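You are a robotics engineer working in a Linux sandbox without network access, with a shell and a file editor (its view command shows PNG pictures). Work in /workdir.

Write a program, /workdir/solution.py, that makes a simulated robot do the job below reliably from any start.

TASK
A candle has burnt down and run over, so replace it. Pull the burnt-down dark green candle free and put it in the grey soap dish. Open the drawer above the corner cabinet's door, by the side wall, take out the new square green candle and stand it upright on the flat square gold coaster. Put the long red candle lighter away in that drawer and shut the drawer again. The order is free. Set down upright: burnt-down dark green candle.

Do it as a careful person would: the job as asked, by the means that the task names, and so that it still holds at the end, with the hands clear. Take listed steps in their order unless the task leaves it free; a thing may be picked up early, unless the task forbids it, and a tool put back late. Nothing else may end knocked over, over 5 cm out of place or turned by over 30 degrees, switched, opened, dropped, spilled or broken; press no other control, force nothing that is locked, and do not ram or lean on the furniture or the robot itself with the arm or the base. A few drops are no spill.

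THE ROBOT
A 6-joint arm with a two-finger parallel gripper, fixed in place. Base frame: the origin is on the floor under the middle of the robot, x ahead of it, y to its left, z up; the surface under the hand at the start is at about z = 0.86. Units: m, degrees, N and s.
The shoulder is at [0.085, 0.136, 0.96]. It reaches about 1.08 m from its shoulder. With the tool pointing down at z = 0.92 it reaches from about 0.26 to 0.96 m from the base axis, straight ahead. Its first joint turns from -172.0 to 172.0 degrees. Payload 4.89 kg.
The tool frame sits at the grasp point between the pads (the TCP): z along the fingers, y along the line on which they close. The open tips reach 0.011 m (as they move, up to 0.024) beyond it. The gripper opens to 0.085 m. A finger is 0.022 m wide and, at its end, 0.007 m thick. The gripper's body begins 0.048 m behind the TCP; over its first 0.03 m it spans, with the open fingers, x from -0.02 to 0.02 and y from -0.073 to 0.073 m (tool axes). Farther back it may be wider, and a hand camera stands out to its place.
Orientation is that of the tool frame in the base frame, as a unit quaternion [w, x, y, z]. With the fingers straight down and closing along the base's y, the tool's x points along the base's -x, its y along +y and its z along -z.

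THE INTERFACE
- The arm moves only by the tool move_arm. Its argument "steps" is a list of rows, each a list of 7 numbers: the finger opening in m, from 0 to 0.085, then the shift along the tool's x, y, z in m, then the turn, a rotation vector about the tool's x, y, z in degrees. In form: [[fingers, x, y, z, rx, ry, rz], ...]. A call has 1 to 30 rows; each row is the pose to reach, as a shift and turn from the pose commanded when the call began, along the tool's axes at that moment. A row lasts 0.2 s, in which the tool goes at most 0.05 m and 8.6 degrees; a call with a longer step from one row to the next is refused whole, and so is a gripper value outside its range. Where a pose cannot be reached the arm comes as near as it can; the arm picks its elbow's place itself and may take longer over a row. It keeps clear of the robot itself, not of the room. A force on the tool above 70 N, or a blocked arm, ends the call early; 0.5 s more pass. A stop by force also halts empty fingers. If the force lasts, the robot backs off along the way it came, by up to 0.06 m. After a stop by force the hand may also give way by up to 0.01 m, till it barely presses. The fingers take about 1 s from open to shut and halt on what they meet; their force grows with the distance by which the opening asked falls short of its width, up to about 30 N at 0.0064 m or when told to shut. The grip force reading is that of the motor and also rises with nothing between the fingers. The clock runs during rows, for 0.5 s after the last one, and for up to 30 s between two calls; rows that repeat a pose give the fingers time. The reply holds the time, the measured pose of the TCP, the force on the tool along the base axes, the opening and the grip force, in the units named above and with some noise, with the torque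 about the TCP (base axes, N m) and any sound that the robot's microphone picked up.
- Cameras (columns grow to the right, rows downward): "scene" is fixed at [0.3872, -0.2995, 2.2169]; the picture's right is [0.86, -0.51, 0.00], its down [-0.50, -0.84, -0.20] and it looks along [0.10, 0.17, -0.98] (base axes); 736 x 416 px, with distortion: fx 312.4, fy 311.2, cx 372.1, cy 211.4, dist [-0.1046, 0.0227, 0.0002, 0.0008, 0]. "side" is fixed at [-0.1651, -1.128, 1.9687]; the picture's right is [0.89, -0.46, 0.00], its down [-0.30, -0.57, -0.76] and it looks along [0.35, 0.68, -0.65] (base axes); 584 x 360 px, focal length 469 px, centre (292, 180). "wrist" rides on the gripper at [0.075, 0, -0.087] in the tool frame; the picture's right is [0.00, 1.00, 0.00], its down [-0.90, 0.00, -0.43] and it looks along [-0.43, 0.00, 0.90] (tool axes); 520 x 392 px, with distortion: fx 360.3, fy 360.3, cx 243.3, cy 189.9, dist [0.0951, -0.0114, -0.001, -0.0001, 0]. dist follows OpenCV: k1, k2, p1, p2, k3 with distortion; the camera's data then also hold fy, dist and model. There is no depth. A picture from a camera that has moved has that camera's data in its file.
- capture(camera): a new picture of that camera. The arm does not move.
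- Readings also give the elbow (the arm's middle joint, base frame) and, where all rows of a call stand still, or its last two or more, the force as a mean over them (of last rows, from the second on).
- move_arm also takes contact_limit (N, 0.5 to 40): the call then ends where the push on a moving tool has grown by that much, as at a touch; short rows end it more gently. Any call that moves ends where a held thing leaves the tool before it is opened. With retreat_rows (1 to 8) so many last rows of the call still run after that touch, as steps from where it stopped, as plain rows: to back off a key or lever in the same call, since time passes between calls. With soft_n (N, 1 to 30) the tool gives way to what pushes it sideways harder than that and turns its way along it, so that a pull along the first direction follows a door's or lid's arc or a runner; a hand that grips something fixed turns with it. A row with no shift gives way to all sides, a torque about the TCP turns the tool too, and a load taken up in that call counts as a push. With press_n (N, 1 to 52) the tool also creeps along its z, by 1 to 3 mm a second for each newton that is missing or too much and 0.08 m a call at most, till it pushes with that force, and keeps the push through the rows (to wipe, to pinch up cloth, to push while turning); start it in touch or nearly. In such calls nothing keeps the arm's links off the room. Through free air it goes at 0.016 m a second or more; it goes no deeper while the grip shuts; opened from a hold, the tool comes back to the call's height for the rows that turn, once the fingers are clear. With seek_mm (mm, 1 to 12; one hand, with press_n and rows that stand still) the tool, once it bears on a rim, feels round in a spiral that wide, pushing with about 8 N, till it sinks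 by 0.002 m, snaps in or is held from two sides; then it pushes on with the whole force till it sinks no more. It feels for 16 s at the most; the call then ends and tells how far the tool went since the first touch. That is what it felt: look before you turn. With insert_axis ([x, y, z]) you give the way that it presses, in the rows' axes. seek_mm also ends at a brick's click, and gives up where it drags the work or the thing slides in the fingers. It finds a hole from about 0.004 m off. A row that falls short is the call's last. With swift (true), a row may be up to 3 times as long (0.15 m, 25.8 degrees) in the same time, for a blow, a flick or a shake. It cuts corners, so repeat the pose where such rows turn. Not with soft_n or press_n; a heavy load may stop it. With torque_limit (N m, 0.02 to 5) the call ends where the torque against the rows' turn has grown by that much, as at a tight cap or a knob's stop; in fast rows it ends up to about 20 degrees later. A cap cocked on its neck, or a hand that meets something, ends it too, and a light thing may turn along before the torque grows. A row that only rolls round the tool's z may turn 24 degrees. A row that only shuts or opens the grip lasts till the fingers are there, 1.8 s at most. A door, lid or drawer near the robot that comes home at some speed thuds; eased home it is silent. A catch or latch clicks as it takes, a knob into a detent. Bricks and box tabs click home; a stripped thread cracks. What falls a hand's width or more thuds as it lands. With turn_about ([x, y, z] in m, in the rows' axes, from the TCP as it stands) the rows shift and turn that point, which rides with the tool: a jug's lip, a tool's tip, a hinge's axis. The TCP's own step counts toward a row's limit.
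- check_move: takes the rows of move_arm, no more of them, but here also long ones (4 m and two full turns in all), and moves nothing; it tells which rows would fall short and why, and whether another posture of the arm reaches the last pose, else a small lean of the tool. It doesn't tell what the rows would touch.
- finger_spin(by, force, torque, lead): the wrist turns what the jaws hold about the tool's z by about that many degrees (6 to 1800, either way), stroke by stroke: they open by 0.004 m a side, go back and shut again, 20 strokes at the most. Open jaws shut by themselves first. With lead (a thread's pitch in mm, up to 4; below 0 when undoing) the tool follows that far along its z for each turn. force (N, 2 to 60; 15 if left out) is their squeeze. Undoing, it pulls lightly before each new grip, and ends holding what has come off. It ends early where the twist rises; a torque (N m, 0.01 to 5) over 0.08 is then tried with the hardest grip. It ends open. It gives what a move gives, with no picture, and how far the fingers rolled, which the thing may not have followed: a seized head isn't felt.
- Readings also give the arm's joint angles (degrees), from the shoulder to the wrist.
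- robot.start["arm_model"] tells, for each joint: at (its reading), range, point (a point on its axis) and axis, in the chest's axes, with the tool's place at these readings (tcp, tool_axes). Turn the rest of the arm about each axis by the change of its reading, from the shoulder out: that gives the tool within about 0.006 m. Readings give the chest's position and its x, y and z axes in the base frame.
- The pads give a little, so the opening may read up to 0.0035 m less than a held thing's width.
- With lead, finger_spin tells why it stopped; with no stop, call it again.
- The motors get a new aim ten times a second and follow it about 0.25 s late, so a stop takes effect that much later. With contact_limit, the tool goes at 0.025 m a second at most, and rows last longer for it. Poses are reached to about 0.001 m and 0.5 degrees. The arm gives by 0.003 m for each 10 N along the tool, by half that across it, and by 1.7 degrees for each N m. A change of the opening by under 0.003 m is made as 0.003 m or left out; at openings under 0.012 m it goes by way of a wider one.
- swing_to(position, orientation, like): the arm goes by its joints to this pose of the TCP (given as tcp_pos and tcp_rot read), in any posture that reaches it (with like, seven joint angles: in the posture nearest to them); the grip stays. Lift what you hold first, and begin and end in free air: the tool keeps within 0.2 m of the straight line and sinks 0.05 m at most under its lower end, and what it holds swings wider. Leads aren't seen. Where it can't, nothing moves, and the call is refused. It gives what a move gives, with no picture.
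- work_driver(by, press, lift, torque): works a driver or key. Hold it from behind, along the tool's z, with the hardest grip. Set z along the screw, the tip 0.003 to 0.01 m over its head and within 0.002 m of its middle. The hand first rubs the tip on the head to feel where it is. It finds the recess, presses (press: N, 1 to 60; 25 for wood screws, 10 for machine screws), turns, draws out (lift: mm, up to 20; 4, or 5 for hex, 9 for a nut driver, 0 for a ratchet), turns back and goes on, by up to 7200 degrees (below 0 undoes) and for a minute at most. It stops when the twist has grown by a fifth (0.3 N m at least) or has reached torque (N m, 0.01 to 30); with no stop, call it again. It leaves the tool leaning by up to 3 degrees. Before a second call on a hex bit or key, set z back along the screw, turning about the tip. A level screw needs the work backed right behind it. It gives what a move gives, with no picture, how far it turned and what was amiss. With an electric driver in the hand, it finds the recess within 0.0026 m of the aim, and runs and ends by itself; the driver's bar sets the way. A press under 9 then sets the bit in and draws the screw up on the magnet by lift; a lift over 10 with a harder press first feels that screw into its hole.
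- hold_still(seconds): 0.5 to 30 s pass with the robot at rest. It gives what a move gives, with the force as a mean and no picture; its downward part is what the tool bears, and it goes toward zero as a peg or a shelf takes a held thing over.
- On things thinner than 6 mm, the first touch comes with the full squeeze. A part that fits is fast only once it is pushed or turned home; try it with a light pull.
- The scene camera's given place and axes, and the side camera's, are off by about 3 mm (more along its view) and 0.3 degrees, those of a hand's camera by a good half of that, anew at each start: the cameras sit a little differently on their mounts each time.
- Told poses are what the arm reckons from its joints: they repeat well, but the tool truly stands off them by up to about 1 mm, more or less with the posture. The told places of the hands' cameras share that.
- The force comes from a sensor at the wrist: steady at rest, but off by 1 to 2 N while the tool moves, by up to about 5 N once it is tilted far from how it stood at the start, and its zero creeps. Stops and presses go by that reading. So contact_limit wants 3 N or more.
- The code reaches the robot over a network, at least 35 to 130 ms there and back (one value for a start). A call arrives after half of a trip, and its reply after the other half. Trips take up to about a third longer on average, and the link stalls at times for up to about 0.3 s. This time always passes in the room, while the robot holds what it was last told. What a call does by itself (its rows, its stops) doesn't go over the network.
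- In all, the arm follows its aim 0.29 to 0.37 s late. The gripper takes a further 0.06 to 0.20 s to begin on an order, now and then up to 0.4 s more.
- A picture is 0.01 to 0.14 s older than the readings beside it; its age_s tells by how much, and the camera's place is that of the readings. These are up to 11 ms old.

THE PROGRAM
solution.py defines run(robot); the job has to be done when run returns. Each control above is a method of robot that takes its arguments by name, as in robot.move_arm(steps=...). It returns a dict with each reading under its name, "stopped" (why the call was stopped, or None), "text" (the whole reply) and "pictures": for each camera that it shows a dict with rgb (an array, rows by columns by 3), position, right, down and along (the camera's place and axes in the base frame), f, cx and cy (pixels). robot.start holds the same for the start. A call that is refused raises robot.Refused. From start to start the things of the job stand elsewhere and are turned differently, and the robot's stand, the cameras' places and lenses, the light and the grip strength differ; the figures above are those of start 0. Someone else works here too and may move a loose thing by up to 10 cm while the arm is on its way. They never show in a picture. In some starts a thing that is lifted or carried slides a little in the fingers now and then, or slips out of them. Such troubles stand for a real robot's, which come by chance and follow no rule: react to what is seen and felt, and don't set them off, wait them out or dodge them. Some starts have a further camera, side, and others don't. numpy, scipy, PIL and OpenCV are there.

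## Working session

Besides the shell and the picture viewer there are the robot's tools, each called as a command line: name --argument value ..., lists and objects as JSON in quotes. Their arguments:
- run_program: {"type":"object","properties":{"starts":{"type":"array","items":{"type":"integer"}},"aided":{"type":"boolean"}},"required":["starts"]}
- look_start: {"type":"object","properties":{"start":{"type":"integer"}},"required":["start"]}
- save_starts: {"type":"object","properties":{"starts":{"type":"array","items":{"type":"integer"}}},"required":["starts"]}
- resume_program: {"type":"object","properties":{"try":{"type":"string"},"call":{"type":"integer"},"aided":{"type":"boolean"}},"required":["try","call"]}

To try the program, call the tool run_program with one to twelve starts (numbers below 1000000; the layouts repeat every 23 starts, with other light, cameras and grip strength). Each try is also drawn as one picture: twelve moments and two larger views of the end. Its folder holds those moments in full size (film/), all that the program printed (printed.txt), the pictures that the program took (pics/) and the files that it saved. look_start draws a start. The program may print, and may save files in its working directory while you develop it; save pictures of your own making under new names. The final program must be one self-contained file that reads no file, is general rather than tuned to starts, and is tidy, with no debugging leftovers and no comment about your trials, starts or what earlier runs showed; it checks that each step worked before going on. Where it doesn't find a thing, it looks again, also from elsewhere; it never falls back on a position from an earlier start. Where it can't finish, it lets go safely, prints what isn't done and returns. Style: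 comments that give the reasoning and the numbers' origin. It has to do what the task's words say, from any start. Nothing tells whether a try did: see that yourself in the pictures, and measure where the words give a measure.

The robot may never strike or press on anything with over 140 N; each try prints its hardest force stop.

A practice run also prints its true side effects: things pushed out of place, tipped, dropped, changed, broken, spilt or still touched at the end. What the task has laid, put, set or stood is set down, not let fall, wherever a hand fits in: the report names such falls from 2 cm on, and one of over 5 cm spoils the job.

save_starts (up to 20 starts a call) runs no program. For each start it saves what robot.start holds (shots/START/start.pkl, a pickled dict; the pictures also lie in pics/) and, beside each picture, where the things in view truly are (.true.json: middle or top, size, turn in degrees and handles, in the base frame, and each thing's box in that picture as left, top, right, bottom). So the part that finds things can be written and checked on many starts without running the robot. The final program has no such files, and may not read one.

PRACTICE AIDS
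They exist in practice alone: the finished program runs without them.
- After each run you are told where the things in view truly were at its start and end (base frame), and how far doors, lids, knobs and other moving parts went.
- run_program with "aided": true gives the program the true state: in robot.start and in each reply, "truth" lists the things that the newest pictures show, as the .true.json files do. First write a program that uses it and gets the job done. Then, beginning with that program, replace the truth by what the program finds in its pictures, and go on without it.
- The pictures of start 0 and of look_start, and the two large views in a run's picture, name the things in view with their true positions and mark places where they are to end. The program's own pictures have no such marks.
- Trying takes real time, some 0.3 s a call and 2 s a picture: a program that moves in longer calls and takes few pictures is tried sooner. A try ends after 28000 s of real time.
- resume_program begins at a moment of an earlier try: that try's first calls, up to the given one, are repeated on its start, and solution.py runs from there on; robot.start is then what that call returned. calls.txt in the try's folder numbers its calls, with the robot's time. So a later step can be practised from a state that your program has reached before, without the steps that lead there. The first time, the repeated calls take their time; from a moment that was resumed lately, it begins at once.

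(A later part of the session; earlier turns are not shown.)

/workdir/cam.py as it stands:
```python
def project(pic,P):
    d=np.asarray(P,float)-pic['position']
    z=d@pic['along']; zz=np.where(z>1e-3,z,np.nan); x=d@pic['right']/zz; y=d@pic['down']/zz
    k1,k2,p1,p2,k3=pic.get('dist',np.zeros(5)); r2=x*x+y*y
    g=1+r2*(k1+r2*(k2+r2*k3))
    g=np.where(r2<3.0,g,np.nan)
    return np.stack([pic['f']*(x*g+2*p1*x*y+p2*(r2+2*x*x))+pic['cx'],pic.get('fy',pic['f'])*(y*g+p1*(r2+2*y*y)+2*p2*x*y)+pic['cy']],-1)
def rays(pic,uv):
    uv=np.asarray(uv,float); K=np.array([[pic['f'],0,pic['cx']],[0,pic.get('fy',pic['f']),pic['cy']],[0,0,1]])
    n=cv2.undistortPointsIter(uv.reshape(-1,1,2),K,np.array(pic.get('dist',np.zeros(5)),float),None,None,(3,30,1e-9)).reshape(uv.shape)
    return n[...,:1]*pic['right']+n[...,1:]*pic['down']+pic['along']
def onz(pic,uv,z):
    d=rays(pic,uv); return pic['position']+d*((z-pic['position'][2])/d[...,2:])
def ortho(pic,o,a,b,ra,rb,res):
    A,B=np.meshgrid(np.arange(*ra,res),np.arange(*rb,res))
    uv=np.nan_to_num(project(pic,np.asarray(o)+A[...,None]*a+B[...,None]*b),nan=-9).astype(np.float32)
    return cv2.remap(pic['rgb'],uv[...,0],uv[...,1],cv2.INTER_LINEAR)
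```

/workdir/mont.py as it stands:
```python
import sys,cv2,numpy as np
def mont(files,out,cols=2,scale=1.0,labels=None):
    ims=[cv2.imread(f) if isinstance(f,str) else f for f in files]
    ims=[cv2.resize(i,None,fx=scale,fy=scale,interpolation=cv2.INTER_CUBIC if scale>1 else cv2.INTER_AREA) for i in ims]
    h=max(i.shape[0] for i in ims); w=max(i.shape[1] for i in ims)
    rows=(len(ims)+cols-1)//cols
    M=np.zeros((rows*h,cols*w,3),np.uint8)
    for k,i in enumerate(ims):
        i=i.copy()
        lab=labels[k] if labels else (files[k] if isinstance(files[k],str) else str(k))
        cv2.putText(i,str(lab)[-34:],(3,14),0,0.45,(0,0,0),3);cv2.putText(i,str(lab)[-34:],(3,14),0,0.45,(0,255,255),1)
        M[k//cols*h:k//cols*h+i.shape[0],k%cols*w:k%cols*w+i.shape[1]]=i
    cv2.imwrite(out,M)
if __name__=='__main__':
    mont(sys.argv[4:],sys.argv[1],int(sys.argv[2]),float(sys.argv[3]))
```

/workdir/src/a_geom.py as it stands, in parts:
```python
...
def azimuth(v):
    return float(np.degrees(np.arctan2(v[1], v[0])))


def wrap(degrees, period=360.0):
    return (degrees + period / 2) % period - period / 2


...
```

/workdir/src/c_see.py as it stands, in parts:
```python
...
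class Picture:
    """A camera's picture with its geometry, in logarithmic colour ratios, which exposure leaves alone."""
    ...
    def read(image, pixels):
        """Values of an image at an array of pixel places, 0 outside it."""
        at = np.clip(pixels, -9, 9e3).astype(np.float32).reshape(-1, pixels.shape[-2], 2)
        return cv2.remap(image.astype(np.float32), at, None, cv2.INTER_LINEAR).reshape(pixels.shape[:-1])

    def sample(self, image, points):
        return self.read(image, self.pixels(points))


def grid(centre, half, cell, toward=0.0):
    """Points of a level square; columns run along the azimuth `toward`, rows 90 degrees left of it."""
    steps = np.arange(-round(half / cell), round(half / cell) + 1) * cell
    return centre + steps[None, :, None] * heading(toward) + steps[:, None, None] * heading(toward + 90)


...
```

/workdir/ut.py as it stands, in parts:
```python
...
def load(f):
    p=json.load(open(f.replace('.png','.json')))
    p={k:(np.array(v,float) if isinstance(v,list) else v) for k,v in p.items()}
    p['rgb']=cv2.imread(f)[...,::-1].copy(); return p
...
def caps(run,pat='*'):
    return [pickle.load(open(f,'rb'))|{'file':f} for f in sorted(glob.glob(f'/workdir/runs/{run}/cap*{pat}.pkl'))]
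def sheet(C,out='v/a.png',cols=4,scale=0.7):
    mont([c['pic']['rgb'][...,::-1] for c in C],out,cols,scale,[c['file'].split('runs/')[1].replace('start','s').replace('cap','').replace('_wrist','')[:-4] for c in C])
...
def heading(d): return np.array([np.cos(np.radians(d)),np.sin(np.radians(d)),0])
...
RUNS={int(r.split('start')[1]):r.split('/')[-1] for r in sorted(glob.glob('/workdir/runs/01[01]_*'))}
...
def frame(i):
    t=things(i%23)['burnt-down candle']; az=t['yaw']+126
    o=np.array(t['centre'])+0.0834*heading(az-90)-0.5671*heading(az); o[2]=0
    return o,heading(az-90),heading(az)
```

```bash
cd /workdir && cat src/c_see.py && cat ut.py ev.py t3.py
```

```text
def ramp(x, low, high):
    return np.clip((x - low) / (high - low), 0, 1)


def block(length, width, low, high, corner=0.0):
    """Corner points of a box standing on the origin, its upright edges rounded by `corner`."""
    ring = [np.sign(heading(quarter + 45)) * (length / 2 - corner, width / 2 - corner, 0) + corner * heading(quarter + a)
            for quarter in (0, 90, 180, 270) for a in ((0, 30, 60, 90) if corner else (0,))]
    return np.array([at_height(p, z) for z in (low, high) for p in ring])


class Picture:
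    """A camera's picture with its geometry, in logarithmic colour ratios, which exposure leaves alone."""

    def __init__(self, shot, hidden=()):
        self.eye = np.array(shot["position"], float)
        self.axes = np.array([shot["right"], shot["down"], shot["along"]], float)
        self.focal, self.middle = np.array([shot["f"], shot.get("fy", shot["f"])]), np.array([shot["cx"], shot["cy"]])
        self.dist = np.array(shot.get("dist", np.zeros(5)), float)
        rgb = cv2.GaussianBlur(np.asarray(shot["rgb"], np.float32), (0, 0), 0.7) + 2
        self.light = np.log(rgb.mean(2))
        self.red, self.blue = np.log(rgb[..., 0] / rgb[..., 1]), np.log(rgb[..., 2] / rgb[..., 1])
        # Counter, walls, floor and drawer all have as much red as green, so the median is the colour cast.
        self.red -= np.median(self.red)
        self.clear = np.ones(self.light.shape, np.float32)
        for points in hidden:
            cv2.fillConvexPoly(self.clear, self.outline(points).astype(np.int32), 0)
        self.olive = ramp(-self.blue, 0.28, 0.42) * ramp(-abs(self.red), -0.12, -0.07)
        # Lightness against the counter nearby, since its sheen varies over the picture.
        weight = cv2.GaussianBlur(self.olive * self.clear, (0, 0), 40)
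        self.shade = self.light - (cv2.GaussianBlur(self.light * self.olive * self.clear, (0, 0), 40)
                                   + 1e-3 * np.median(self.light)) / (weight + 1e-3)

    def pixels(self, points):
        d = (np.asarray(points) - self.eye) @ self.axes.T
        x, y = np.moveaxis(d[..., :2] / np.maximum(d[..., 2:], 1e-3), -1, 0)
        k1, k2, p1, p2, k3 = self.dist
        r2 = np.minimum(x * x + y * y, 2.5)  # the lens polynomial folds back far outside the picture
        radial = 1 + r2 * (k1 + r2 * (k2 + r2 * k3))
        return self.middle + self.focal * np.stack([x * radial + 2 * p1 * x * y + p2 * (r2 + 2 * x * x),
                                                    y * radial + 2 * p2 * x * y + p1 * (r2 + 2 * y * y)], -1)

    def outline(self, points):
        return cv2.convexHull(np.clip(self.pixels(points), -5e3, 5e3).astype(np.float32))[:, 0]

    @staticmethod
    def read(image, pixels):
        """Values of an image at an array of pixel places, 0 outside it."""
        at = np.clip(pixels, -9, 9e3).astype(np.float32).reshape(-1, pixels.shape[-2], 2)
        return cv2.remap(image.astype(np.float32), at, None, cv2.INTER_LINEAR).reshape(pixels.shape[:-1])

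    def sample(self, image, points):
        return self.read(image, self.pixels(points))


def grid(centre, half, cell, toward=0.0):
    """Points of a level square; columns run along the azimuth `toward`, rows 90 degrees left of it."""
    steps = np.arange(-round(half / cell), round(half / cell) + 1) * cell
    return centre + steps[None, :, None] * heading(toward) + steps[:, None, None] * heading(toward + 90)


class Sighting:
    """Where a thing stands: the middle of its foot, its azimuth and how well it matched, from 0 to 1."""

    def __init__(self, foot, yaw, score):
        self.foot, self.yaw, self.score = foot, yaw, score


class Thing:
    """A convex shape of known size in a known colour."""

    def __init__(self, name, points, colour, period, least):
        self.name, self.points, self.colour, self.period, self.least = name, points, colour, period, least

    def placed(self, foot, yaw):
        return foot + self.points @ turn(UP, yaw).T

    def search(self, picture, around, reach, ground=None):
        """Best match of the outline on a plan of the picture: the colour inside it less that in a ring outside."""
        cell, ring = 0.003, 0.012
        size = np.linalg.norm(self.points[:, :2], axis=1).max() + ring
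        plan = grid(around + UP * self.points[:, 2].max(), reach + size, cell)
        seen = picture.sample(picture.clear, plan) * (1 if ground is None else ground(plan))
        colour = picture.sample(self.colour(picture), plan) * seen
        near = np.linalg.norm((plan - around)[..., :2], axis=2) <= reach
        n, best = int(size / cell) + 1, Sighting(around, 0.0, 0.0)
        for yaw in range(0, self.period, 6):
            inner = np.zeros((2 * n + 1, 2 * n + 1), np.float32)
            corners = cv2.convexHull((self.placed(0, yaw)[:, :2] / cell + n).astype(np.float32))
            cv2.fillConvexPoly(inner, np.round(corners * 16).astype(np.int32), 1, shift=4)
            outer = cv2.dilate(inner, cv2.getStructuringElement(cv2.MORPH_ELLIPSE, (9, 9))) - inner
            (a, sa), (b, sb) = ([cv2.filter2D(m.astype(np.float32), -1, k / k.sum()) for m in (colour, seen)]
                                for k in (inner, outer))
            # Where less than half is in view the match counts for less.
            score = (a / np.maximum(sa, 0.5) - (b + 1e-3) / (sb + 1e-3)) * near
            i = np.unravel_index(score.argmax(), score.shape)
            if score[i] > best.score:
                best = Sighting(at_height(plan[i], around[2]), float(yaw), float(score[i]))
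        return best

    def contrast(self, picture, colour, points):
        """Mean step of the colour across the outline that these corner points have in the picture."""
        hull = picture.outline(points)
        side = np.roll(hull, -1, 0) - hull
        length = np.linalg.norm(side, axis=1) + 1e-6
        along = (np.arange(120) + 0.5) / 120 * length.sum()
        k = np.minimum(np.searchsorted(np.cumsum(length), along), len(hull) - 1)
        tangent = side[k] / length[k, None]
        on = hull[k] + tangent * (along - (np.cumsum(length) - length)[k])[:, None]
        across = on + np.array([-1, -2.5, 1, 2.5])[:, None, None] * (tangent[:, ::-1] * (1, -1))
        value, seen = picture.read(colour, across), picture.read(picture.clear, across).min(0)
        return float(((value[0] + value[1] - value[2] - value[3]) / 2 * seen).mean())

    def refine(self, picture, rough):
        """Moves and turns the shape till its outline lies on the picture's edges."""
        colour = self.colour(picture).astype(np.float32)

        def misfit(x):  # x: shift in mm and turn in degrees
            return -self.contrast(picture, colour, self.placed(rough.foot + (x[0] / 1e3, x[1] / 1e3, 0), rough.yaw + x[2]))

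        tries = [np.array([x, y, a], float) for x in range(-6, 7, 2) for y in range(-6, 7, 2) for a in (-4, 0, 4)]
        x = min(tries, key=misfit)
        x = optimize.minimize(misfit, x, method="Nelder-Mead", options=dict(
            initial_simplex=np.vstack([x, x + 1.5 * np.eye(3)]), xatol=0.1, fatol=1e-3)).x
        return Sighting(rough.foot + (x[0] / 1e3, x[1] / 1e3, 0), rough.yaw + x[2], rough.score)

    def find(self, picture, around, reach, ground=None):
        rough = self.search(picture, around, reach, ground)
        return self.refine(picture, rough) if rough.score >= self.least else None


LIGHTER = Thing("lighter", block(0.116, 0.028, 0.006, 0.017, 0.004),
                lambda p: ramp(p.red, 0.08, 0.26) * ramp(p.blue, -0.5, -0.35), 180, 0.3)
DISH = Thing("soap dish", np.vstack([block(0.123, 0.088, 0.02, 0.024, 0.022), block(0.105, 0.07, 0, 0.001, 0.018)]),
             lambda p: ramp(p.blue, -0.4, -0.22) * ramp(-abs(p.red), -0.14, -0.08) * ramp(-p.shade, -1.0, -0.8), 180, 0.5)
STUB = Thing("burnt-down candle", block(0.058, 0.058, 0.004, 0.026, 0.004),
             lambda p: ramp(-p.shade, -0.1, 0.4) * ramp(-p.blue, 0.15, 0.25), 90, 0.2)
COASTER = Thing("coaster", block(0.064, 0.064, 0, 0.002), lambda p: ramp(p.shade, 0.15, 0.55) * ramp(-p.blue, 0.15, 0.3), 90, 0.4)
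CANDLE = Thing("new candle", block(0.057, 0.057, 0.05, 0.07),
               lambda p: ramp(-p.red, 0.04, 0.12) * ramp(-p.blue, 0.12, 0.25), 90, 0.4)


def finger_shapes(p, R, width):
    """Point sets whose hulls cover the two fingers."""
    t = tip(width) + 0.001
    side = [(x, y, z) for x in (-0.014, 0.014) for y, z in ((-0.001, t), (0.009, t), (-0.001, -0.03), (0.045, -0.025))]
    return [p + (np.array(side) + (0, width / 2, 0)) * (1, s, 1) @ R.T for s in (-1, 1)]
import json,glob,pickle
exec(open('/workdir/base.py').read()); exec(open('/workdir/cam.py').read())
from mont import mont
def load(f):
    p=json.load(open(f.replace('.png','.json')))
    p={k:(np.array(v,float) if isinstance(v,list) else v) for k,v in p.items()}
    p['rgb']=cv2.imread(f)[...,::-1].copy(); return p
def tri(obs):
    A=np.zeros((3,3));b=np.zeros(3)
    for p,uv in obs:
        d=unit(rays(p,uv)); M=np.eye(3)-np.outer(d,d); A+=M; b+=M@p['position']
    return np.linalg.solve(A,b)
def caps(run,pat='*'):
    return [pickle.load(open(f,'rb'))|{'file':f} for f in sorted(glob.glob(f'/workdir/runs/{run}/cap*{pat}.pkl'))]
def sheet(C,out='v/a.png',cols=4,scale=0.7):
    mont([c['pic']['rgb'][...,::-1] for c in C],out,cols,scale,[c['file'].split('runs/')[1].replace('start','s').replace('cap','').replace('_wrist','')[:-4] for c in C])
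UP=np.array([0,0,1.]); 
def heading(d): return np.array([np.cos(np.radians(d)),np.sin(np.radians(d)),0])
def tr(T,name):
    for t in T or []:
        if t['name']==name: return t
RUNS={int(r.split('start')[1]):r.split('/')[-1] for r in sorted(glob.glob('/workdir/runs/01[01]_*'))}
def things(i):
    T={}
    for f in glob.glob(f'/workdir/shots/{i}/pics/*.true.json'):
        for t in json.load(open(f))['things']: T[t['name']]=t
    return T
def frame(i):
    t=things(i%23)['burnt-down candle']; az=t['yaw']+126
    o=np.array(t['centre'])+0.0834*heading(az-90)-0.5671*heading(az); o[2]=0
    return o,heading(az-90),heading(az)
exec(open('ut.py').read())
import runpy,time,sys
src=open('src/a_geom.py').read()+"\ndef tip(g): return float(np.interp(g,[0,0.03,0.045,0.06,0.075,0.085],[0.024,0.024,0.0225,0.0195,0.015,0.011]))\n"+open('src/c_see.py').read()
G={}; exec(src,G); globals().update({k:v for k,v in G.items() if k not in ('Arm','tool','unit','__builtins__')})
def P(c): return Picture(c['pic'],finger_shapes(c['p'],c['R'],c['width']) if c['camera']=='wrist' else ())
def err(s,t,thing,off=0,z=None):
    d=(s.foot-np.array(t['centre'])-off*heading(t['yaw'])); return np.array([d@heading(t['yaw'])*1e3,d@heading(t['yaw']+90)*1e3,wrap(s.yaw-t['yaw'],thing.period),s.score])
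def rep(n,X,ids=None):
    X=np.array(X); print(f'{n:22} n={len(X)} mean',X.mean(0).round(2),'sd',X.std(0).round(2),'maxabs',abs(X[:,:3]).max(0).round(1),'minscore',X[:,3].min().round(2), '' if ids is None else [ids[k] for k in abs(X[:,:3]).argmax(0)])
exec(open('ev.py').read())
rng=np.random.default_rng(0)
for tag,k,name,th,fl,off in (('_lighter',0,'candle lighter',LIGHTER,.86,-.053),('_lighter',1,'candle lighter',LIGHTER,.86,-.053),('_lighter',2,'candle lighter',LIGHTER,.86,-.053),('wrist_lighterput',-1,'candle lighter',LIGHTER,.719,-.053),
   ('stub1',0,'burnt-down candle',STUB,.862,-.002),('stub2',0,'burnt-down candle',STUB,.862,-.002),('stub3',0,'burnt-down candle',STUB,.862,-.002),
   ('coaster',0,'candle coaster',COASTER,.86,0),('drawer1',0,'new square candle',CANDLE,.719,0),('drawer2',0,'new square candle',CANDLE,.719,0),('_new',0,'new square candle',CANDLE,.719,0),('_new',1,'new square candle',CANDLE,.719,0),('_new',2,'new square candle',CANDLE,.719,0),('wrist_newput',1,'new square candle',CANDLE,.862,0),
   ('wrist_stubput',0,'soap dish',DISH,.86,0),('_dish',0,'soap dish',DISH,.86,0),('_dish',2,'soap dish',DISH,.86,0),('wrist_stubput',0,'burnt-down candle',STUB,.869,-.002)):
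    X=[];ids=[]; t0=time.time()
    for i,R in RUNS.items():
        C=caps(R,tag)
        if len(C)<=max(k,0) or (i==19 and 'lighter' in tag) or (i==20 and 'newput' in tag) or (i in(7,14) and 'stubput' in tag): continue
        c=C[k]; t=tr(c['truth'],name)
        if t is None: continue
        p=P(c); s=th.refine(p,th.search(p,at_height(np.array(t['centre'])+rng.normal(0,.02,3),fl),0.13)); X.append(err(s,t,th,off)); ids.append(i)
    rep(f'{tag}{k} {th.name[:5]}',X,ids)
print((time.time()-t0)/len(X))
```

```bash
cd /workdir && cat src/aided.py src/z_log.py
```

```text
TOP, FLOOR = 0.86, 0.719
def tip(g): return float(np.interp(g,[0,0.03,0.045,0.06,0.075,0.085],[0.024,0.024,0.0225,0.0195,0.015,0.011]))
def hand_shape(g):
    t=tip(g); S=[]
    for s in (-1,1):
        for x in (-0.006,0.006):
            S+=[(x,s*(g/2+0.003),t-d,0.005) for d in (0.005,0.015,0.03)]
            S+=[(x*1.2,s*(g/2+0.018),t-0.05,0.013),(x*1.2,s*(0.045+0.18*g),-0.08,0.014)]
        S+=[(0,s*0.02,-0.07,0.022)]
    S+=[(0,0,z,0.04) for z in np.arange(-0.11,-0.29,-0.025)]
    S+=[(-0.04,0,-0.102,0.021),(0.08,0,-0.1,0.022)]
    return np.array(S)
class Room:
    def __init__(s,handle,inward):
        s.handle=handle; s.inward=inward; s.v=heading(inward); s.u=heading(inward-90); s.pulled=0.0
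    def at(s,u,v,z): return at_height(s.handle+u*s.u+v*s.v,z)
    def local(s,P):
        P=np.asarray(P); d=P-s.handle; return np.stack([d@s.u,d@s.v,P[...,2]],-1)
    def boxes(s):
        d=-s.pulled
        return np.array([[-2,0.012,0.5,0.28,0.8,TOP],[0.28,-2,0,0.5,2,2],[-0.25,d+0.035,0.68,0.25,d+0.056,0.825],[-0.228,d+0.056,0.7,0.228,d+0.068,0.795],
           [0.2155,d+0.056,0.7,0.228,0.1,0.795],[-0.228,d+0.056,0.7,-0.2155,0.1,0.795]])
    def clearance(s,p,R,g):
        S=hand_shape(g); P=s.local(p+S[:,:3]@R.T)[:,None]; B=s.boxes()
        D=np.maximum(B[:,:3]-P,P-B[:,3:])
        return (np.linalg.norm(np.maximum(D,0),axis=2)+np.minimum(D.max(2),0)-S[:,3:]).min()

def ease(arm,p,R,side=None):
    out=np.cross(heading(azimuth(p-arm.foot)),UP)
    for c,dl,dy in sorted((dl+abs(dy),dl,dy) for dl in range(0,50,1) for dy in range(-30,31,2)):
        Q=turn(out,dl)@turn(UP,dy)@R; q=arm.solve(p,Q,8)
        if q is not None and (side is None or q[5]*side>0): return p,Q
    raise Trouble('reach')
def far_grasp(arm,c,face):
    best=None
    for skew in range(-20,21):
        for lean in range(10,50):
            R=tool(face+skew,lean,180)
            if arm.solve(c,R,elbow=12) is not None and arm.solve(c+0.025*UP,R,elbow=6) is not None:
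                cost=abs(skew)+lean*0.3
                if best is None or cost<best[0]: best=(cost,face+skew,lean)
                break
    return best[1:]
def view(arm,target,dist,toward):
    R=tool(toward,0); p=target+dist*UP-(R@np.array([0.075,0,0]))-heading(toward)*(dist+0.087)*0.25
    return p,R
def run(robot):
    h=Hand(robot); arm=h.arm
    h.look('scene','start')
    d=truth(robot.start['truth'],'corner cabinet drawer') or truth(h.truth,'corner cabinet drawer')
    if d is None: d={'handles':[[0.667,-0.047,0.756]],'axis':[-.71,-.71,0]}
    room=Room(np.array(d['handles'][0]),azimuth(-np.array(d['axis']))); az=room.inward
    def T(name):
        return truth(h.truth,name)
    def show(name):
        t=T(name); NOTE('TRUE',name,t and room.local(t['centre']).round(4),t and (t['yaw'],t['tilt']), t and (h.R.T@(t['centre']-h.p)).round(4)); return t
    def rise(z):
        if h.p[2]<z-0.01: h.line(*ease(arm,at_height(h.p,z),h.R,np.sign(h.q[5]) if abs(h.q[5])>90 else None))
    h.travel((room.at(-0.05,-0.16,1.1),tool(az-30)))
    h.look('scene','park'); T0=h.truth
    h.travel((room.at(0.0,-0.15,1.0),tool(az))); h.look('wrist','handle1')
    h.travel((room.at(0.0,-0.15,0.86),tool(az,25))); h.look('wrist','handle2')
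    Rh=tool(az,55,90)@turn((0,1,0),-20); h.opening=0.045
    h.travel((room.handle-0.1*Rh[:,2],Rh)); h.line(room.handle-0.035*Rh[:,2],Rh)
    h.line(room.handle,Rh,contact_limit=8); h.grip(0); shut=h.p.copy()
    h.line(h.p-0.40*room.v,step=0.02); room.pulled=(shut-h.p)@room.v; opened=h.p.copy()
    h.grip(0.045); h.line(h.p-0.06*Rh[:,2]); h.opening=0.085
    h.travel((room.at(-0.05,-0.42,0.97),tool(az-90,10)),(room.at(-0.08,-0.2,1.1),tool(az-90)))
    h.look('wrist','drawer1'); h.look('scene','open'); new=show('new square candle')
    h.travel((room.at(0,-0.24,1.08),tool(az))); h.look('wrist','drawer2')
    # lighter
    def near_yaw(p,yaw,period,lean=0,roll=0):
        c=[(abs(q[5]-h.q[5]),a) for a in yaw+np.arange(0,360,period) for q in [arm.solve(p,tool(a,lean,roll))] if q is not None and abs(q[5])<165]
        return min(c)[1]
    def lost():
        if h.stopped and 'changed by as much' not in h.stopped: print('STOP',h.reply['time'],h.stopped[:60]); h.grip(0)
        return h.width<0.01
    t=truth(T0,'candle lighter') or truth(robot.start['truth'],'candle lighter')
    for attempt in range(3):
        for k in range(4):
            body=np.array(t['centre'])-0.04*heading(t['yaw']); a=near_yaw(at_height(body,1.0),t['yaw'],180)
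            h.opening=0.05
            h.travel((at_height(body,1.08 if k==0 else 0.99),tool(a))); h.look('wrist','lighter'); t1=show('candle lighter')
            same=np.linalg.norm(np.array(t1['centre'])-t['centre'])<0.004; t=t1
            if k and same: break
        h.line(at_height(body,0.93)); h.look('wrist','lighter'); show('candle lighter'); h.line(at_height(body,TOP+0.003+tip(0.028)),contact_limit=8); h.look('wrist','lighter'); show('candle lighter'); h.grip(0); h.look('wrist','lighterheld'); show('candle lighter')
        off=h.R.T@(np.array(t['centre'])-h.p)
        h.line(h.p+0.06*UP); h.look('wrist','lighterheld'); show('candle lighter')
        spot=room.at(-0.04,-room.pulled+0.315,FLOOR+0.01); a=near_yaw(spot,az-90,180); R=tool(a); p=spot-R@off
        if not lost(): h.travel((at_height(p,0.95),R)); h.look('wrist','lighterheld'); show('candle lighter')
        if not lost(): h.line(p+0.012*UP); 
        if not lost(): h.line(p-0.006*UP,step=0.0015,contact_limit=4)
        h.grip(0.045); rise(0.98); h.opening=0.085; h.look('wrist','lighterput'); show('candle lighter'); h.look('scene','lighterput')
        t=T('candle lighter')
        if t is None or t['centre'][2]<0.8: break
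        print('retry lighter',room.local(t['centre']),t['tilt'])
    # burnt candle
    t=truth(T0,'burnt-down candle'); face0=t['yaw']+90
    for attempt in range(3):
        face=face0+wrap(t['yaw']-face0,90); c=at_height(t['centre'],0.89)-0.005*heading(face)
        ga,lean=far_grasp(arm,c,face); R=tool(ga,lean,180); side=np.sign(arm.joints(c,R)[5]); NOTE('far',ga,lean)
        def over(p): return ease(arm,p,R,side)
        gate=room.at(-0.07,0.3,1.05)
        h.travel((at_height(h.p,1.05),h.R),over(gate))
        h.travel(over(c+0.2*UP-0.06*heading(ga))); h.look('wrist','stub1')
        h.travel(over(c+0.14*UP+0.0*heading(ga))); h.look('wrist','stub2')
        h.travel(over(c+0.08*UP-0.02*heading(ga))); h.look('wrist','stub3'); show('burnt-down candle')
        h.line(c+0.025*UP,R,contact_limit=8); h.line(c,R,contact_limit=8); h.look('wrist','stub4'); h.grip(0); off=h.R.T@(np.array(t['centre'])-h.p); Rg=h.R.copy()
        h.look('wrist','stubheld'); show('burnt-down candle')
        z0=h.p[2]
        
        for k in range(8): h.line(h.p+0.003*UP,step=0.001)
        h.line(*over(c+0.11*UP-0.0*heading(ga))); h.look('wrist','stubheld'); show('burnt-down candle')
        if not lost(): h.travel(over(at_height(gate,1.0)))
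        t=truth(T0,'soap dish') or truth(robot.start['truth'],'soap dish')
        for k in range(4):
            if lost(): break
            a=near_yaw(at_height(t['centre'],0.9),t['yaw']+90,180,lean,180); R2=tool(a,lean,180); p=at_height(t['centre'],0.869+0.032)-R2@off
            h.travel((p+(0.1 if k==0 else 0.05)*UP-0.075*heading(a),R2)); h.look('wrist','dish'); t1=show('soap dish'); show('burnt-down candle')
            same=np.linalg.norm(np.array(t1['centre'])-t['centre'])<0.004; t=t1
            if k and same: break
        if not lost(): h.line(p+0.04*UP,R2); h.look('wrist','dish'); show('soap dish'); show('burnt-down candle')
        if not lost(): h.line(p+0.014*UP,R2)
        if not lost(): h.line(p-0.01*UP,R2,step=0.0015,contact_limit=4)
        h.grip(0.075); rise(1.02); h.opening=0.085; h.look('wrist','stubput'); show('burnt-down candle'); show('soap dish'); h.look('scene','stubput')
        t=T('burnt-down candle'); dd=T('soap dish') or truth(T0,'soap dish')
        if t is None or np.linalg.norm(np.array(t['centre'][:2])-dd['centre'][:2])<0.02: break
        print('retry stub',room.local(t['centre']),t['tilt'])
        if t['tilt']>20: break
    face=face0
    co=T('candle coaster') or truth(T0,'candle coaster') or dict(centre=room.at(-0.085,0.568,0.861))
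    goal=at_height(co['centre'],0.862+0.04)-0.003*heading(face)
    ga,lean=far_grasp(arm,goal,face); R=tool(ga,lean,180); side=np.sign(arm.joints(goal,R)[5]); NOTE('far',ga,lean)
    h.travel(over(gate),over(goal+0.13*UP-0.02*heading(ga))); h.look('wrist','coaster'); show('candle coaster')
    h.travel(over(gate))
    t=new
    for attempt in range(3):
        for k in range(4):
            opts=[]
            for a in t['yaw']+np.arange(0,360,90):
                Rn=tool(a,lean,180); p=np.array(t['centre'])+0.005*UP-0.003*heading(a); q=arm.solve(p,Rn); q2=arm.solve(p+0.2*UP,Rn)
                if q is not None and q2 is not None: opts.append((min(room.clearance(p,Rn,0.075),0.015)-abs(q[5]-side*175)*1e-5,a,p,Rn,room.clearance(p,Rn,0.075)))
            NOTE([(round(o[1]),round(o[4],4)) for o in opts])
            _,a,p,Rn,_=max(opts,key=lambda o:o[0])
            if k==0: h.travel(ease(arm,at_height(p,1.0),Rn))
            else: h.travel((p+0.11*UP,Rn))
            h.look('wrist','new'); t1=show('new square candle')
            same=np.linalg.norm(np.array(t1['centre'])-t['centre'])<0.004; t=t1
            if k and same: break
        h.opening=0.08; h.line(p+0.06*UP,Rn); h.look('wrist','new'); show('new square candle'); h.line(p,Rn,contact_limit=8); h.look('wrist','new'); show('new square candle'); h.grip(0); h.look('wrist','newheld'); show('new square candle')
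        h.line(at_height(p,0.98),Rn); h.look('wrist','newheld'); show('new square candle')
        if not lost(): h.travel(over(at_height(gate,1.0)),over(goal+0.1*UP-0.02*heading(ga)))
        if not lost(): h.travel(over(goal+0.06*UP-0.04*heading(ga))); h.look('wrist','newheld'); show('new square candle'); show('candle coaster')
        if not lost(): h.line(goal+0.025*UP,R)
        if not lost(): h.line(goal+0.012*UP,R)
        if not lost(): h.line(goal-0.008*UP,R,step=0.0015,contact_limit=4)
        h.grip(0.08); h.look('wrist','newput'); h.line(*over(h.p+0.1*UP-0.02*heading(ga))); h.opening=0.085; h.look('wrist','newput'); show('new square candle'); show('candle coaster')
        h.look('scene','newput'); t=T('new square candle')
        if t is None or np.linalg.norm(np.array(t['centre'][:2])-goal[:2])<0.015: break
        print('retry new',room.local(t['centre']),t['tilt'])
        if t['tilt']>20: break
        h.travel(over(gate))
    h.travel(over(gate))
    h.opening=0.045
    h.travel((room.at(-0.05,-0.42,0.97),tool(az-90,10)),(opened-0.07*Rh[:,2],Rh)); h.look('scene','newput')
    h.line(opened,Rh,contact_limit=8); h.grip(0)
    h.line(shut-0.015*room.v,step=0.02); h.line(shut+0.006*room.v,step=0.0015,contact_limit=10)
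    NOTE('shut',room.local(h.p)-room.local(shut))
    h.grip(0.045); h.line(h.p-0.1*Rh[:,2]); h.travel((room.at(-0.05,-0.2,1.1),tool(az-60))); h.look('scene','end')
    for n in ('new square candle','candle coaster','burnt-down candle','soap dish'): show(n)


import pickle as _pk
np.set_printoptions(precision=4,suppress=True,linewidth=200)
_n=[0]
def NOTE(*a):
    with open('log.txt','a') as f: print(*a,file=f)
def LOG(s,tag):
    r=s.reply
    NOTE(' ',tag,'t',r['time'],'p',s.p,'q',s.q,'F',r['wrist_force'],'M',r['moment'],'w',r['gripper_width'],'gf',r['gripper_force'],*[l for l in r['text'].split('\n') if l.split(':')[0] not in ('time','tcp_pos','tcp_rot','wrist_force','moment','gripper_width','gripper_force','joint angles','elbow','chest position','chest axes',"joints allow a turn about the tool's z of",'mean force')])
def SAVE(s,reply,camera,tag):
    _n[0]+=1
    NOTE('  look',_n[0],camera,tag)
    _pk.dump(dict(pic=reply['pictures'][camera],truth=reply.get('truth'),tag=tag,camera=camera,p=s.p,R=s.R,width=s.width,time=s.reply['time']),open(f'cap{_n[0]:03d}_{camera}_{tag}.pkl','wb'))
def truth(T,name):
    for t in T:
        if t['name']==name: return t
```

```bash
cd /workdir && cat > t6.py <<'E'
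exec(open('ut.py').read())
C=[caps(RUNS[i],'scene_park')[0] for i in (0,5,9,16,19,12)]
sheet(C,'v/a.png',cols=2,scale=0.95)
E
python3 t6.py; cat shots/0/pics/000_scene.true.json | head -c 2500; cat base.py cam.py | head -60
```

```text
{"time_s": 0.0, "things": [{"name": "burnt-down candle", "centre": [0.938, 0.271, 0.894], "size": [0.063, 0.06, 0.064], "yaw": -81.0, "tilt": 0, "foot_top_z": [0.862, 0.926], "box": [401, 99, 417, 116]}, {"name": "soap dish", "centre": [0.537, -0.031, 0.872], "size": [0.125, 0.09, 0.024], "yaw": 8.0, "tilt": 0, "foot_top_z": [0.86, 0.884], "box": [357, 188, 384, 217]}, {"name": "corner cabinet drawer", "centre": [0.817, 0.032, 0.737], "handles": [[0.596, -0.189, 0.756]], "moves": "slides", "axis": [-0.71, -0.71, 0.0], "now": 0.0, "shut_open": [0.0, 0.615], "box": [381, 221, 415, 234]}, {"name": "candle coaster", "centre": [0.938, 0.273, 0.861], "size": [0.064, 0.064, 0.002], "yaw": -81.0, "tilt": 0, "foot_top_z": [0.86, 0.862]}, {"name": "candle lighter", "centre": [0.327, 0.41, 0.87], "size": [0.223, 0.028, 0.02], "yaw": 67.0, "tilt": 0, "foot_top_z": [0.86, 0.88], "box": [278, 125, 287, 169]}, {"name": "small dish", "centre": [0.707, 0.149, 0.875], "size": [0.085, 0.083, 0.03], "yaw": -45.0, "tilt": 0, "foot_top_z": [0.86, 0.89], "box": [377, 142, 391, 160]}, {"name": "plastic scraper", "centre": [0.586, 0.254, 0.867], "size": [0.14, 0.05, 0.014], "yaw": -41.0, "tilt": 0, "foot_top_z": [0.86, 0.874]}, {"name": "bath oil cap", "centre": [0.799, 0.247, 0.975], "size": [0.023, 0.023, 0.012], "yaw": -80.0, "tilt": 0, "foot_top_z": [0.969, 0.981], "box": [385, 112, 391, 118]}, {"name": "soap pump", "centre": [0.755, 0.301, 1.003], "handles": [[0.757, 0.301, 1.01]], "moves": "slides", "axis": [0.0, 0.0, -1.0], "now": -0.0, "shut_open": [0.0,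 0.009], "box": [370, 103, 376, 110]}, {"name": "bath oil bottle", "centre": [0.799, 0.247, 0.919], "size": [0.061, 0.061, 0.118], "yaw": -80.0, "tilt": 0, "foot_top_z": [0.86, 0.977], "box": [380, 114, 394, 132]}, {"name": "mouthwash cap", "centre": [0.732, 0.35, 0.97], "size": [0.028, 0.028, 0.02], "yaw": -85.0, "tilt": 0, "foot_top_z": [0.96, 0.98], "box": [359, 101, 366, 109]}, {"name": "hand soap bottle", "centre": [0.757, 0.301, 0.924], "size": [0.052, 0.052, 0.128], "yaw": -72.0, "tilt": 0, "foot_top_z": [0.86, 0.988], "box": [368, 108, 379, 127]}, {"name": "hair dryer", "centre": [0.923, 0.019, 0.883], "size": [0.185, 0.209, 0.074], "yaw": -45.0, "tilt": 12, "foot_top_z": [0.817, 0.948], "box": [412, 134, 454, 175]}, {"name": "mouthwash bottle", "centre": [0.732, 0.35, 0.918], "size": [0.042, 0.042, 0.116], "yaw": -85.0, "tilt": 0, "foot_top_z": [0.86, 0.976], "box": [358, 105, 368, 121]}]}import numpy as np, cv2, pickle
from scipy.spatial.transform import Rotation as Rot
np.set_printoptions(precision=4,suppress=True,linewidth=160)
def unit(v):
    v=np.asarray(v,float); return v/np.linalg.norm(v)
def rotm(axis,deg):
    x,y,z=axis; a=np.radians(deg); K=np.array([[0,-z,y],[z,0,-x],[-y,x,0]])
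    return np.eye(3)+np.sin(a)*K+(1-np.cos(a))*K@K
class Arm:
    def __init__(s,start):
        m=start['arm_model']; C=np.array(start['chest axes']).T; c=np.array(start['chest position'])
        s.idx=[i for i,a in enumerate(m['axis']) if np.linalg.norm(a)>.5]
        s.q0=np.array(m['at'])[s.idx]; s.lim=np.array(m['range'])[s.idx]
        s.ax=np.array([unit(C@m['axis'][i]) for i in s.idx]); s.pt=np.array([c+C@m['point'][i] for i in s.idx])
        s.p0=c+C@m['tcp']; s.R0=Rot.from_matrix(C@np.array(m['tool_axes']).T).as_matrix()
    def fk(s,q):
        R=np.eye(3); t=np.zeros(3); A=[];P=[]
        for a,p,d in zip(s.ax,s.pt,q-s.q0):
            A.append(R@a);P.append(R@p+t)
            Q=rotm(a,d); t=t+R@(p-Q@p); R=R@Q
        return R@s.p0+t,R@s.R0,np.array(A),np.array(P)
    def ik(s,p,R,q,it=60):
        q=np.array(q,float)
        for _ in range(it):
            pp,RR,A,P=s.fk(q)
            e=np.r_[p-pp,0.3*Rot.from_matrix(R@RR.T).as_rotvec()]
            if np.linalg.norm(e)<2e-5: return q,True
            J=np.vstack([np.cross(A,pp-P).T,0.3*A.T])
            dq=np.degrees(J.T@np.linalg.solve(J@J.T+1e-4*np.eye(6),e))
            q+=dq*min(1,20/max(1e-9,np.abs(dq).max()))
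        return q,False
def tool(az,tilt,roll=0):
    """fingers lean by tilt from straight down toward azimuth az; roll 0: camera on the near (low) side"""
    R=np.array([[-1,0,0],[0,1,0],[0,0,-1.]])
    return rotm((0,0,1),az)@rotm((0,1,0),-tilt)@R@rotm((0,0,1),roll)
class Bot:
    def __init__(s,robot):
        s.r=robot; s.arm=Arm(robot.start) if 'arm_model' in robot.start else None; s.take(robot.start); s.g=0.085 if s.last['gripper_width']>0.08 else 0.0
    def take(s,r):
        s.last=r; s.p=np.array(r['tcp_pos']); w,x,y,z=r['tcp_rot']; s.R=Rot.from_quat([x,y,z,w]).as_matrix()
        s.q=np.array(r['joint angles'])[[0,1,3,4,5,6]]
        return r
    def show(s,tag=''):
        r=s.last
        print(tag,'t',r['time'],'p',s.p,'q',s.q,'F',r['wrist_force'],'M',r['moment'],'w',r['gripper_width'],'gf',r['gripper_force'],'stop',r['stopped'],[l for l in r['text'].split('\n') if l.split(':')[0] not in ('time','tcp_pos','tcp_rot','wrist_force','moment','gripper_width','gripper_force','joint angles','elbow','chest position','chest axes')])
    def go(s,p=None,R=None,g=None,step=0.04,ang=7,tag='',**kw):
        p=s.p if p is None else np.asarray(p,float); R=s.R if R is None else R
        if g is not None: s.g=g
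        while True:
            d=s.R.T@(p-s.p); rv=Rot.from_matrix(s.R.T@R).as_rotvec(degrees=True)
            n=int(max(1,np.ceil(np.linalg.norm(d)/step),np.ceil(np.linalg.norm(rv)/ang)))
            rows=[[s.g,*(d*k/n),*(rv*k/n)] for k in range(1,min(n,30)+1)]
            s.take(s.r.move_arm(steps=[[float(x) for x in r] for r in rows],**kw))
            if n<=30 or s.last['stopped']: break
        s.show(tag); return s.last
    def grip(s,g,n=6):
        s.g=g; s.take(s.r.move_arm(steps=[[g,0,0,0,0,0,0]]*n)); s.show('grip')
    def cap(s,c='wrist'):
        r=s.r.capture(camera=c); return r['pictures'][c]
def truth(r,name):
```

View /workdir/v/a.png

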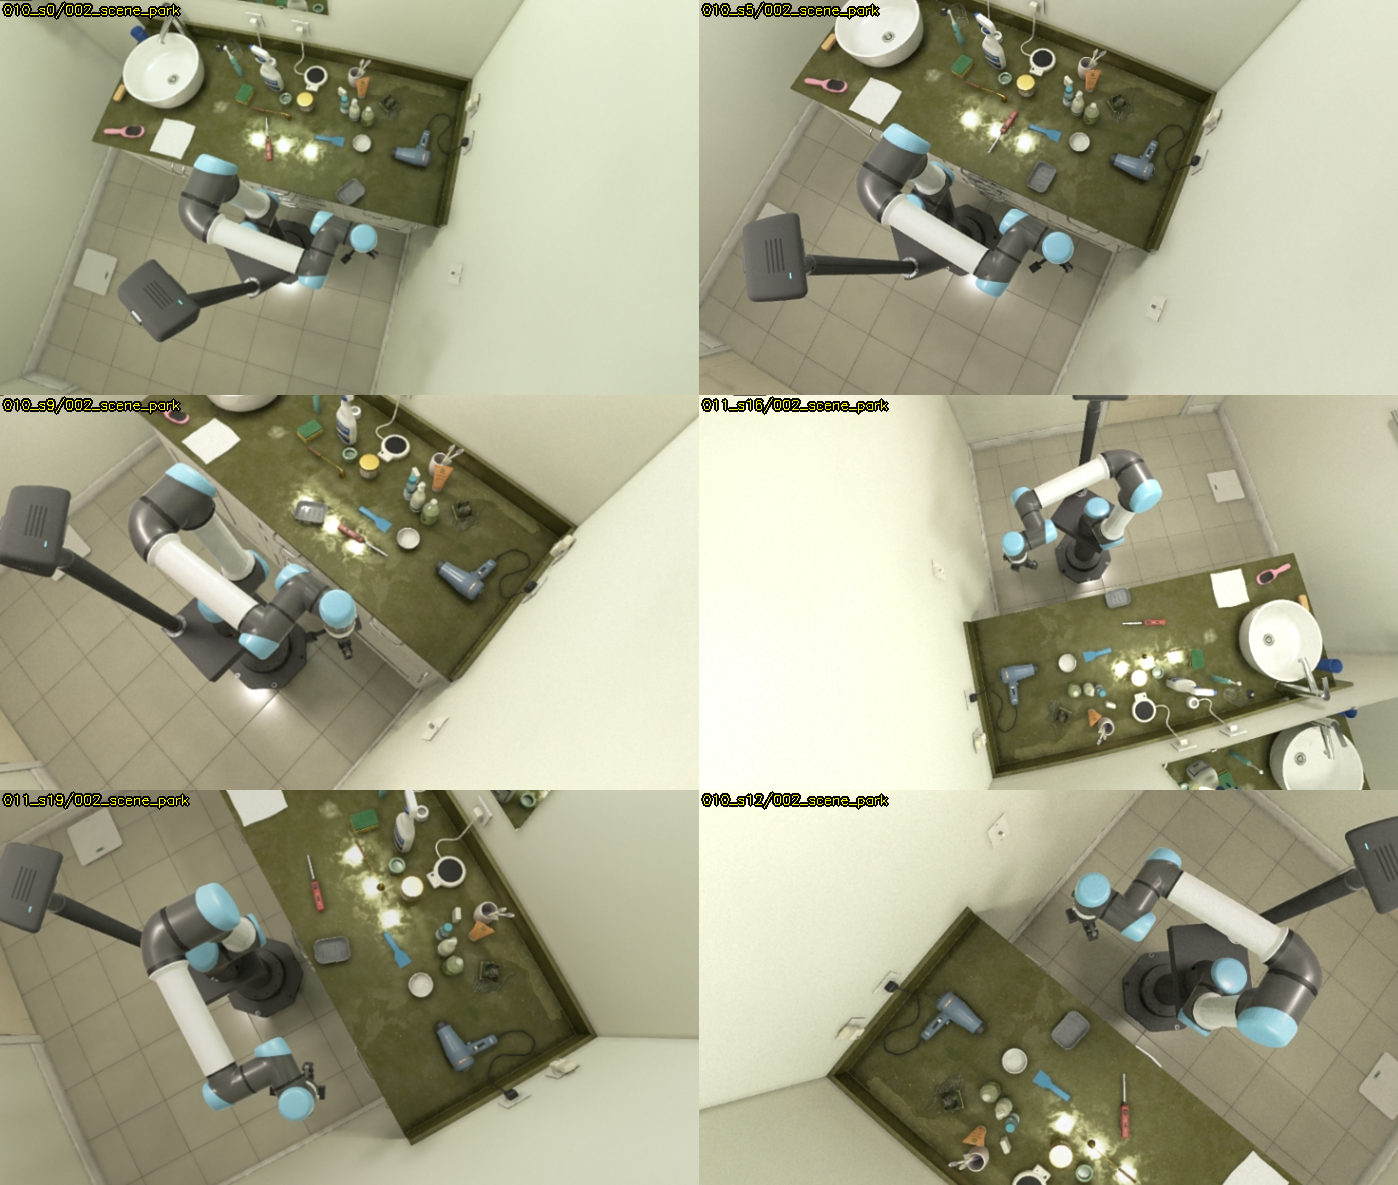

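```bash
cd /workdir && cat > t6.py <<'E'
exec(open('ut.py').read())
C=sum([[caps(RUNS[i],'handle1')[0],caps(RUNS[i],'handle2')[0]] for i in (0,5,9,16)],[])
sheet(C,'v/a.png',cols=4,scale=0.8)
E
python3 t6.py
```

```text
(no output)
```

View /workdir/v/a.png

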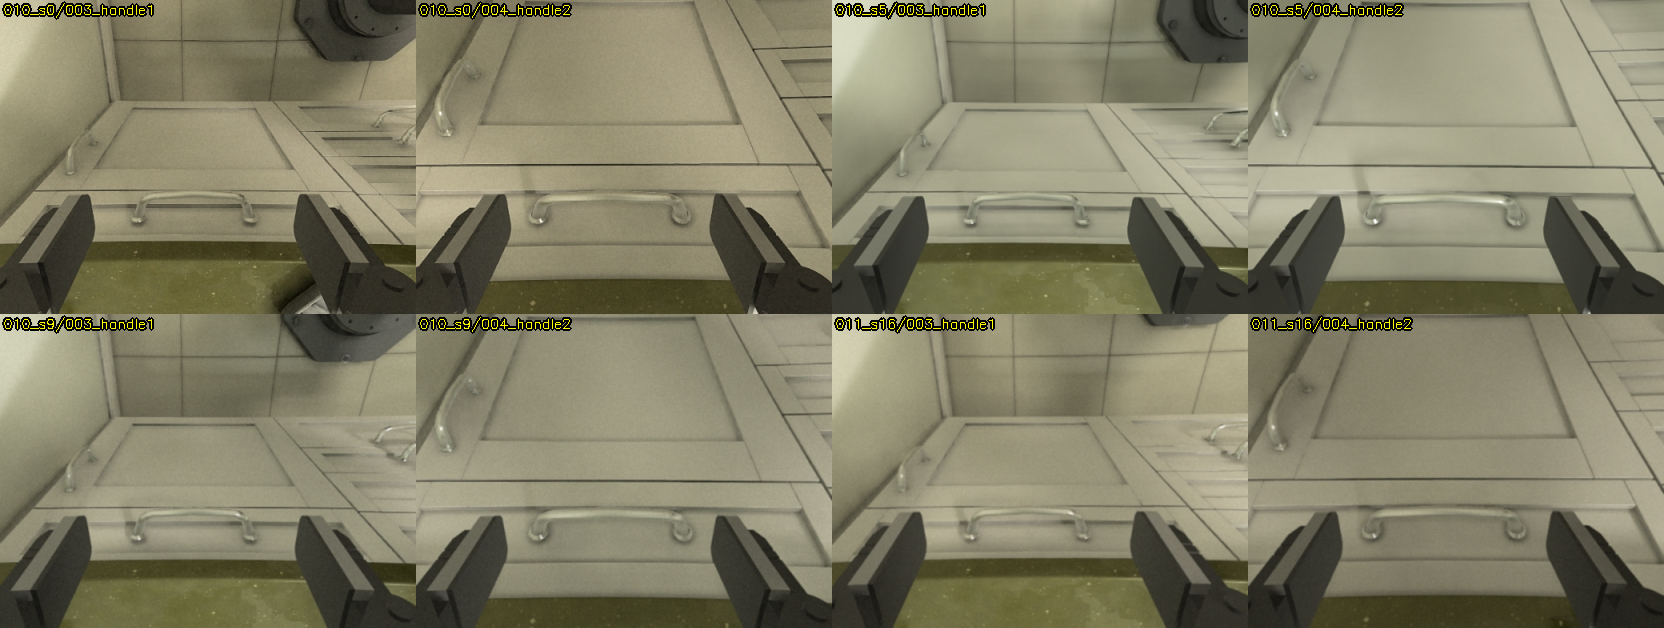

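```bash
cd /workdir && cat > t7.py <<'E'
exec(open('ev.py').read())
def outline(p,z):
    plan=grid(np.array([0.3,0.0,z]),1.4,0.005)
    seen=p.sample(p.clear,plan)>0.99
    m=cv2.morphologyEx(((p.sample(p.olive,plan)>0.5)&seen).astype(np.uint8),cv2.MORPH_OPEN,np.ones((3,3)))
    lab,n=ndimage.label(m); big=lab==1+np.bincount(lab.ravel())[1:].argmax()
    rim=ndimage.binary_fill_holes(big); rim=rim&~ndimage.binary_erosion(rim)&ndimage.binary_erosion(seen,iterations=4)
    return plan[rim],plan[big],m,big
def flush(rim,body,azs):
    best=None
    for a in azs:
        n=heading(a); lo=np.percentile(body@n,0.2); d=rim@n-lo
        c=(abs(d)<0.008).sum()
        if lo>0.1 and (best is None or c>best[0]): best=(c,a,lo)
    return best
X=[];ims=[]
for i in range(100):
    s=pickle.load(open(f'shots/{i}/start.pkl','rb')); p=Picture(s['pictures']['scene']); o,u,v=frame(i)
    rim,body,m,big=outline(p,0.86)
    c,a,lo=flush(rim,body[::7],np.arange(0,360,0.5))
    row=[i,c,wrap(a-azimuth(v)),(lo-o@heading(a))]
    for z in (0.92,0.96):
        rim,body,m,big=outline(p,z); U=heading(a-90)
        hi=np.percentile(body@U,99.8); d=rim@U-hi
        row+=[hi-o@U,(abs(d)<0.012).sum()]
    X.append(row)
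X=np.array(X); np.set_printoptions(precision=3)
print(np.median(X,0),X.std(0)); print(X[(abs(X[:,2])>1)|(abs(X[:,3]-0.012)>.012)|(abs(X[:,6]-np.median(X[:,6]))>0.02)|(X[:,7]<80)])
E
time python3 t7.py
```

```text
[ 49.5   170.      0.      0.013   0.299 113.      0.285 109.   ] [28.866 47.79   0.328  0.007  0.095 40.086  0.091 38.88 ]
[[ 13.    185.      0.5     0.005   0.28   13.      0.277  12.   ]
 [ 18.    178.      0.      0.027   0.31  119.      0.285 118.   ]
 [ 22.    154.      0.      0.03    0.304 117.      0.279 115.   ]
 [ 23.    202.      0.      0.013   0.293  70.      0.283  69.   ]
 [ 25.     98.     -0.5     0.007   0.291  48.      0.288  45.   ]
 [ 28.    164.      0.5     0.012   0.285  13.      0.278  11.   ]
 [ 31.    113.     -1.      0.008   0.218   3.      0.215   2.   ]
 [ 33.    238.      0.      0.025   0.297 109.      0.286 109.   ]
 [ 34.    158.      0.      0.016   0.262   3.      0.258   3.   ]
 [ 39.    217.      0.      0.008   0.301  73.      0.286  73.   ]
 [ 41.    183.     -0.5     0.008   0.28   67.      0.275  74.   ]
 [ 43.    140.      0.      0.016   0.235   3.      0.231   2.   ]
 [ 44.    202.     -0.5     0.008   0.321   3.      0.292   2.   ]
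 [ 45.    149.      0.5     0.027   0.325  78.      0.29   76.   ]
 [ 52.    163.      0.      0.008   0.279   6.      0.276   6.   ]
 [ 62.    157.      0.      0.004  -0.47   17.     -0.463  18.   ]
 [ 63.    165.     -0.5     0.01    0.314  78.      0.289  65.   ]
 [ 69.    160.      0.5     0.024   0.312  57.      0.29   54.   ]
 [ 70.    149.      0.      0.008   0.296  75.      0.286  60.   ]
 [ 74.    158.     -0.5     0.021   0.26    2.      0.256   1.   ]
 [ 75.    269.      0.      0.025   0.293 114.      0.276 114.   ]
 [ 76.    168.      0.      0.006   0.301  15.      0.29   14.   ]
 [ 79.    124.     -1.      0.007   0.299  44.      0.286  44.   ]
 [ 81.    122.     -0.5     0.008   0.308  64.      0.288  74.   ]
 [ 82.    161.      0.      0.011   0.262   2.      0.255   1.   ]
 [ 85.    132.      0.      0.029   0.293 115.      0.272 113.   ]
 [ 87.    185.      0.      0.013   0.296  23.      0.289  20.   ]
 [ 89.    141.      0.5     0.025   0.329 117.      0.294 111.   ]
 [ 91.    105.      0.5     0.026  -0.255  24.     -0.248  22.   ]
 [ 94.    173.      0.      0.002   0.285  57.      0.28   55.   ]
 [ 95.    194.      0.      0.001   0.293  50.      0.286  55.   ]]
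real	1m15.767s
user	1m9.098s
sys	0m6.662s
```

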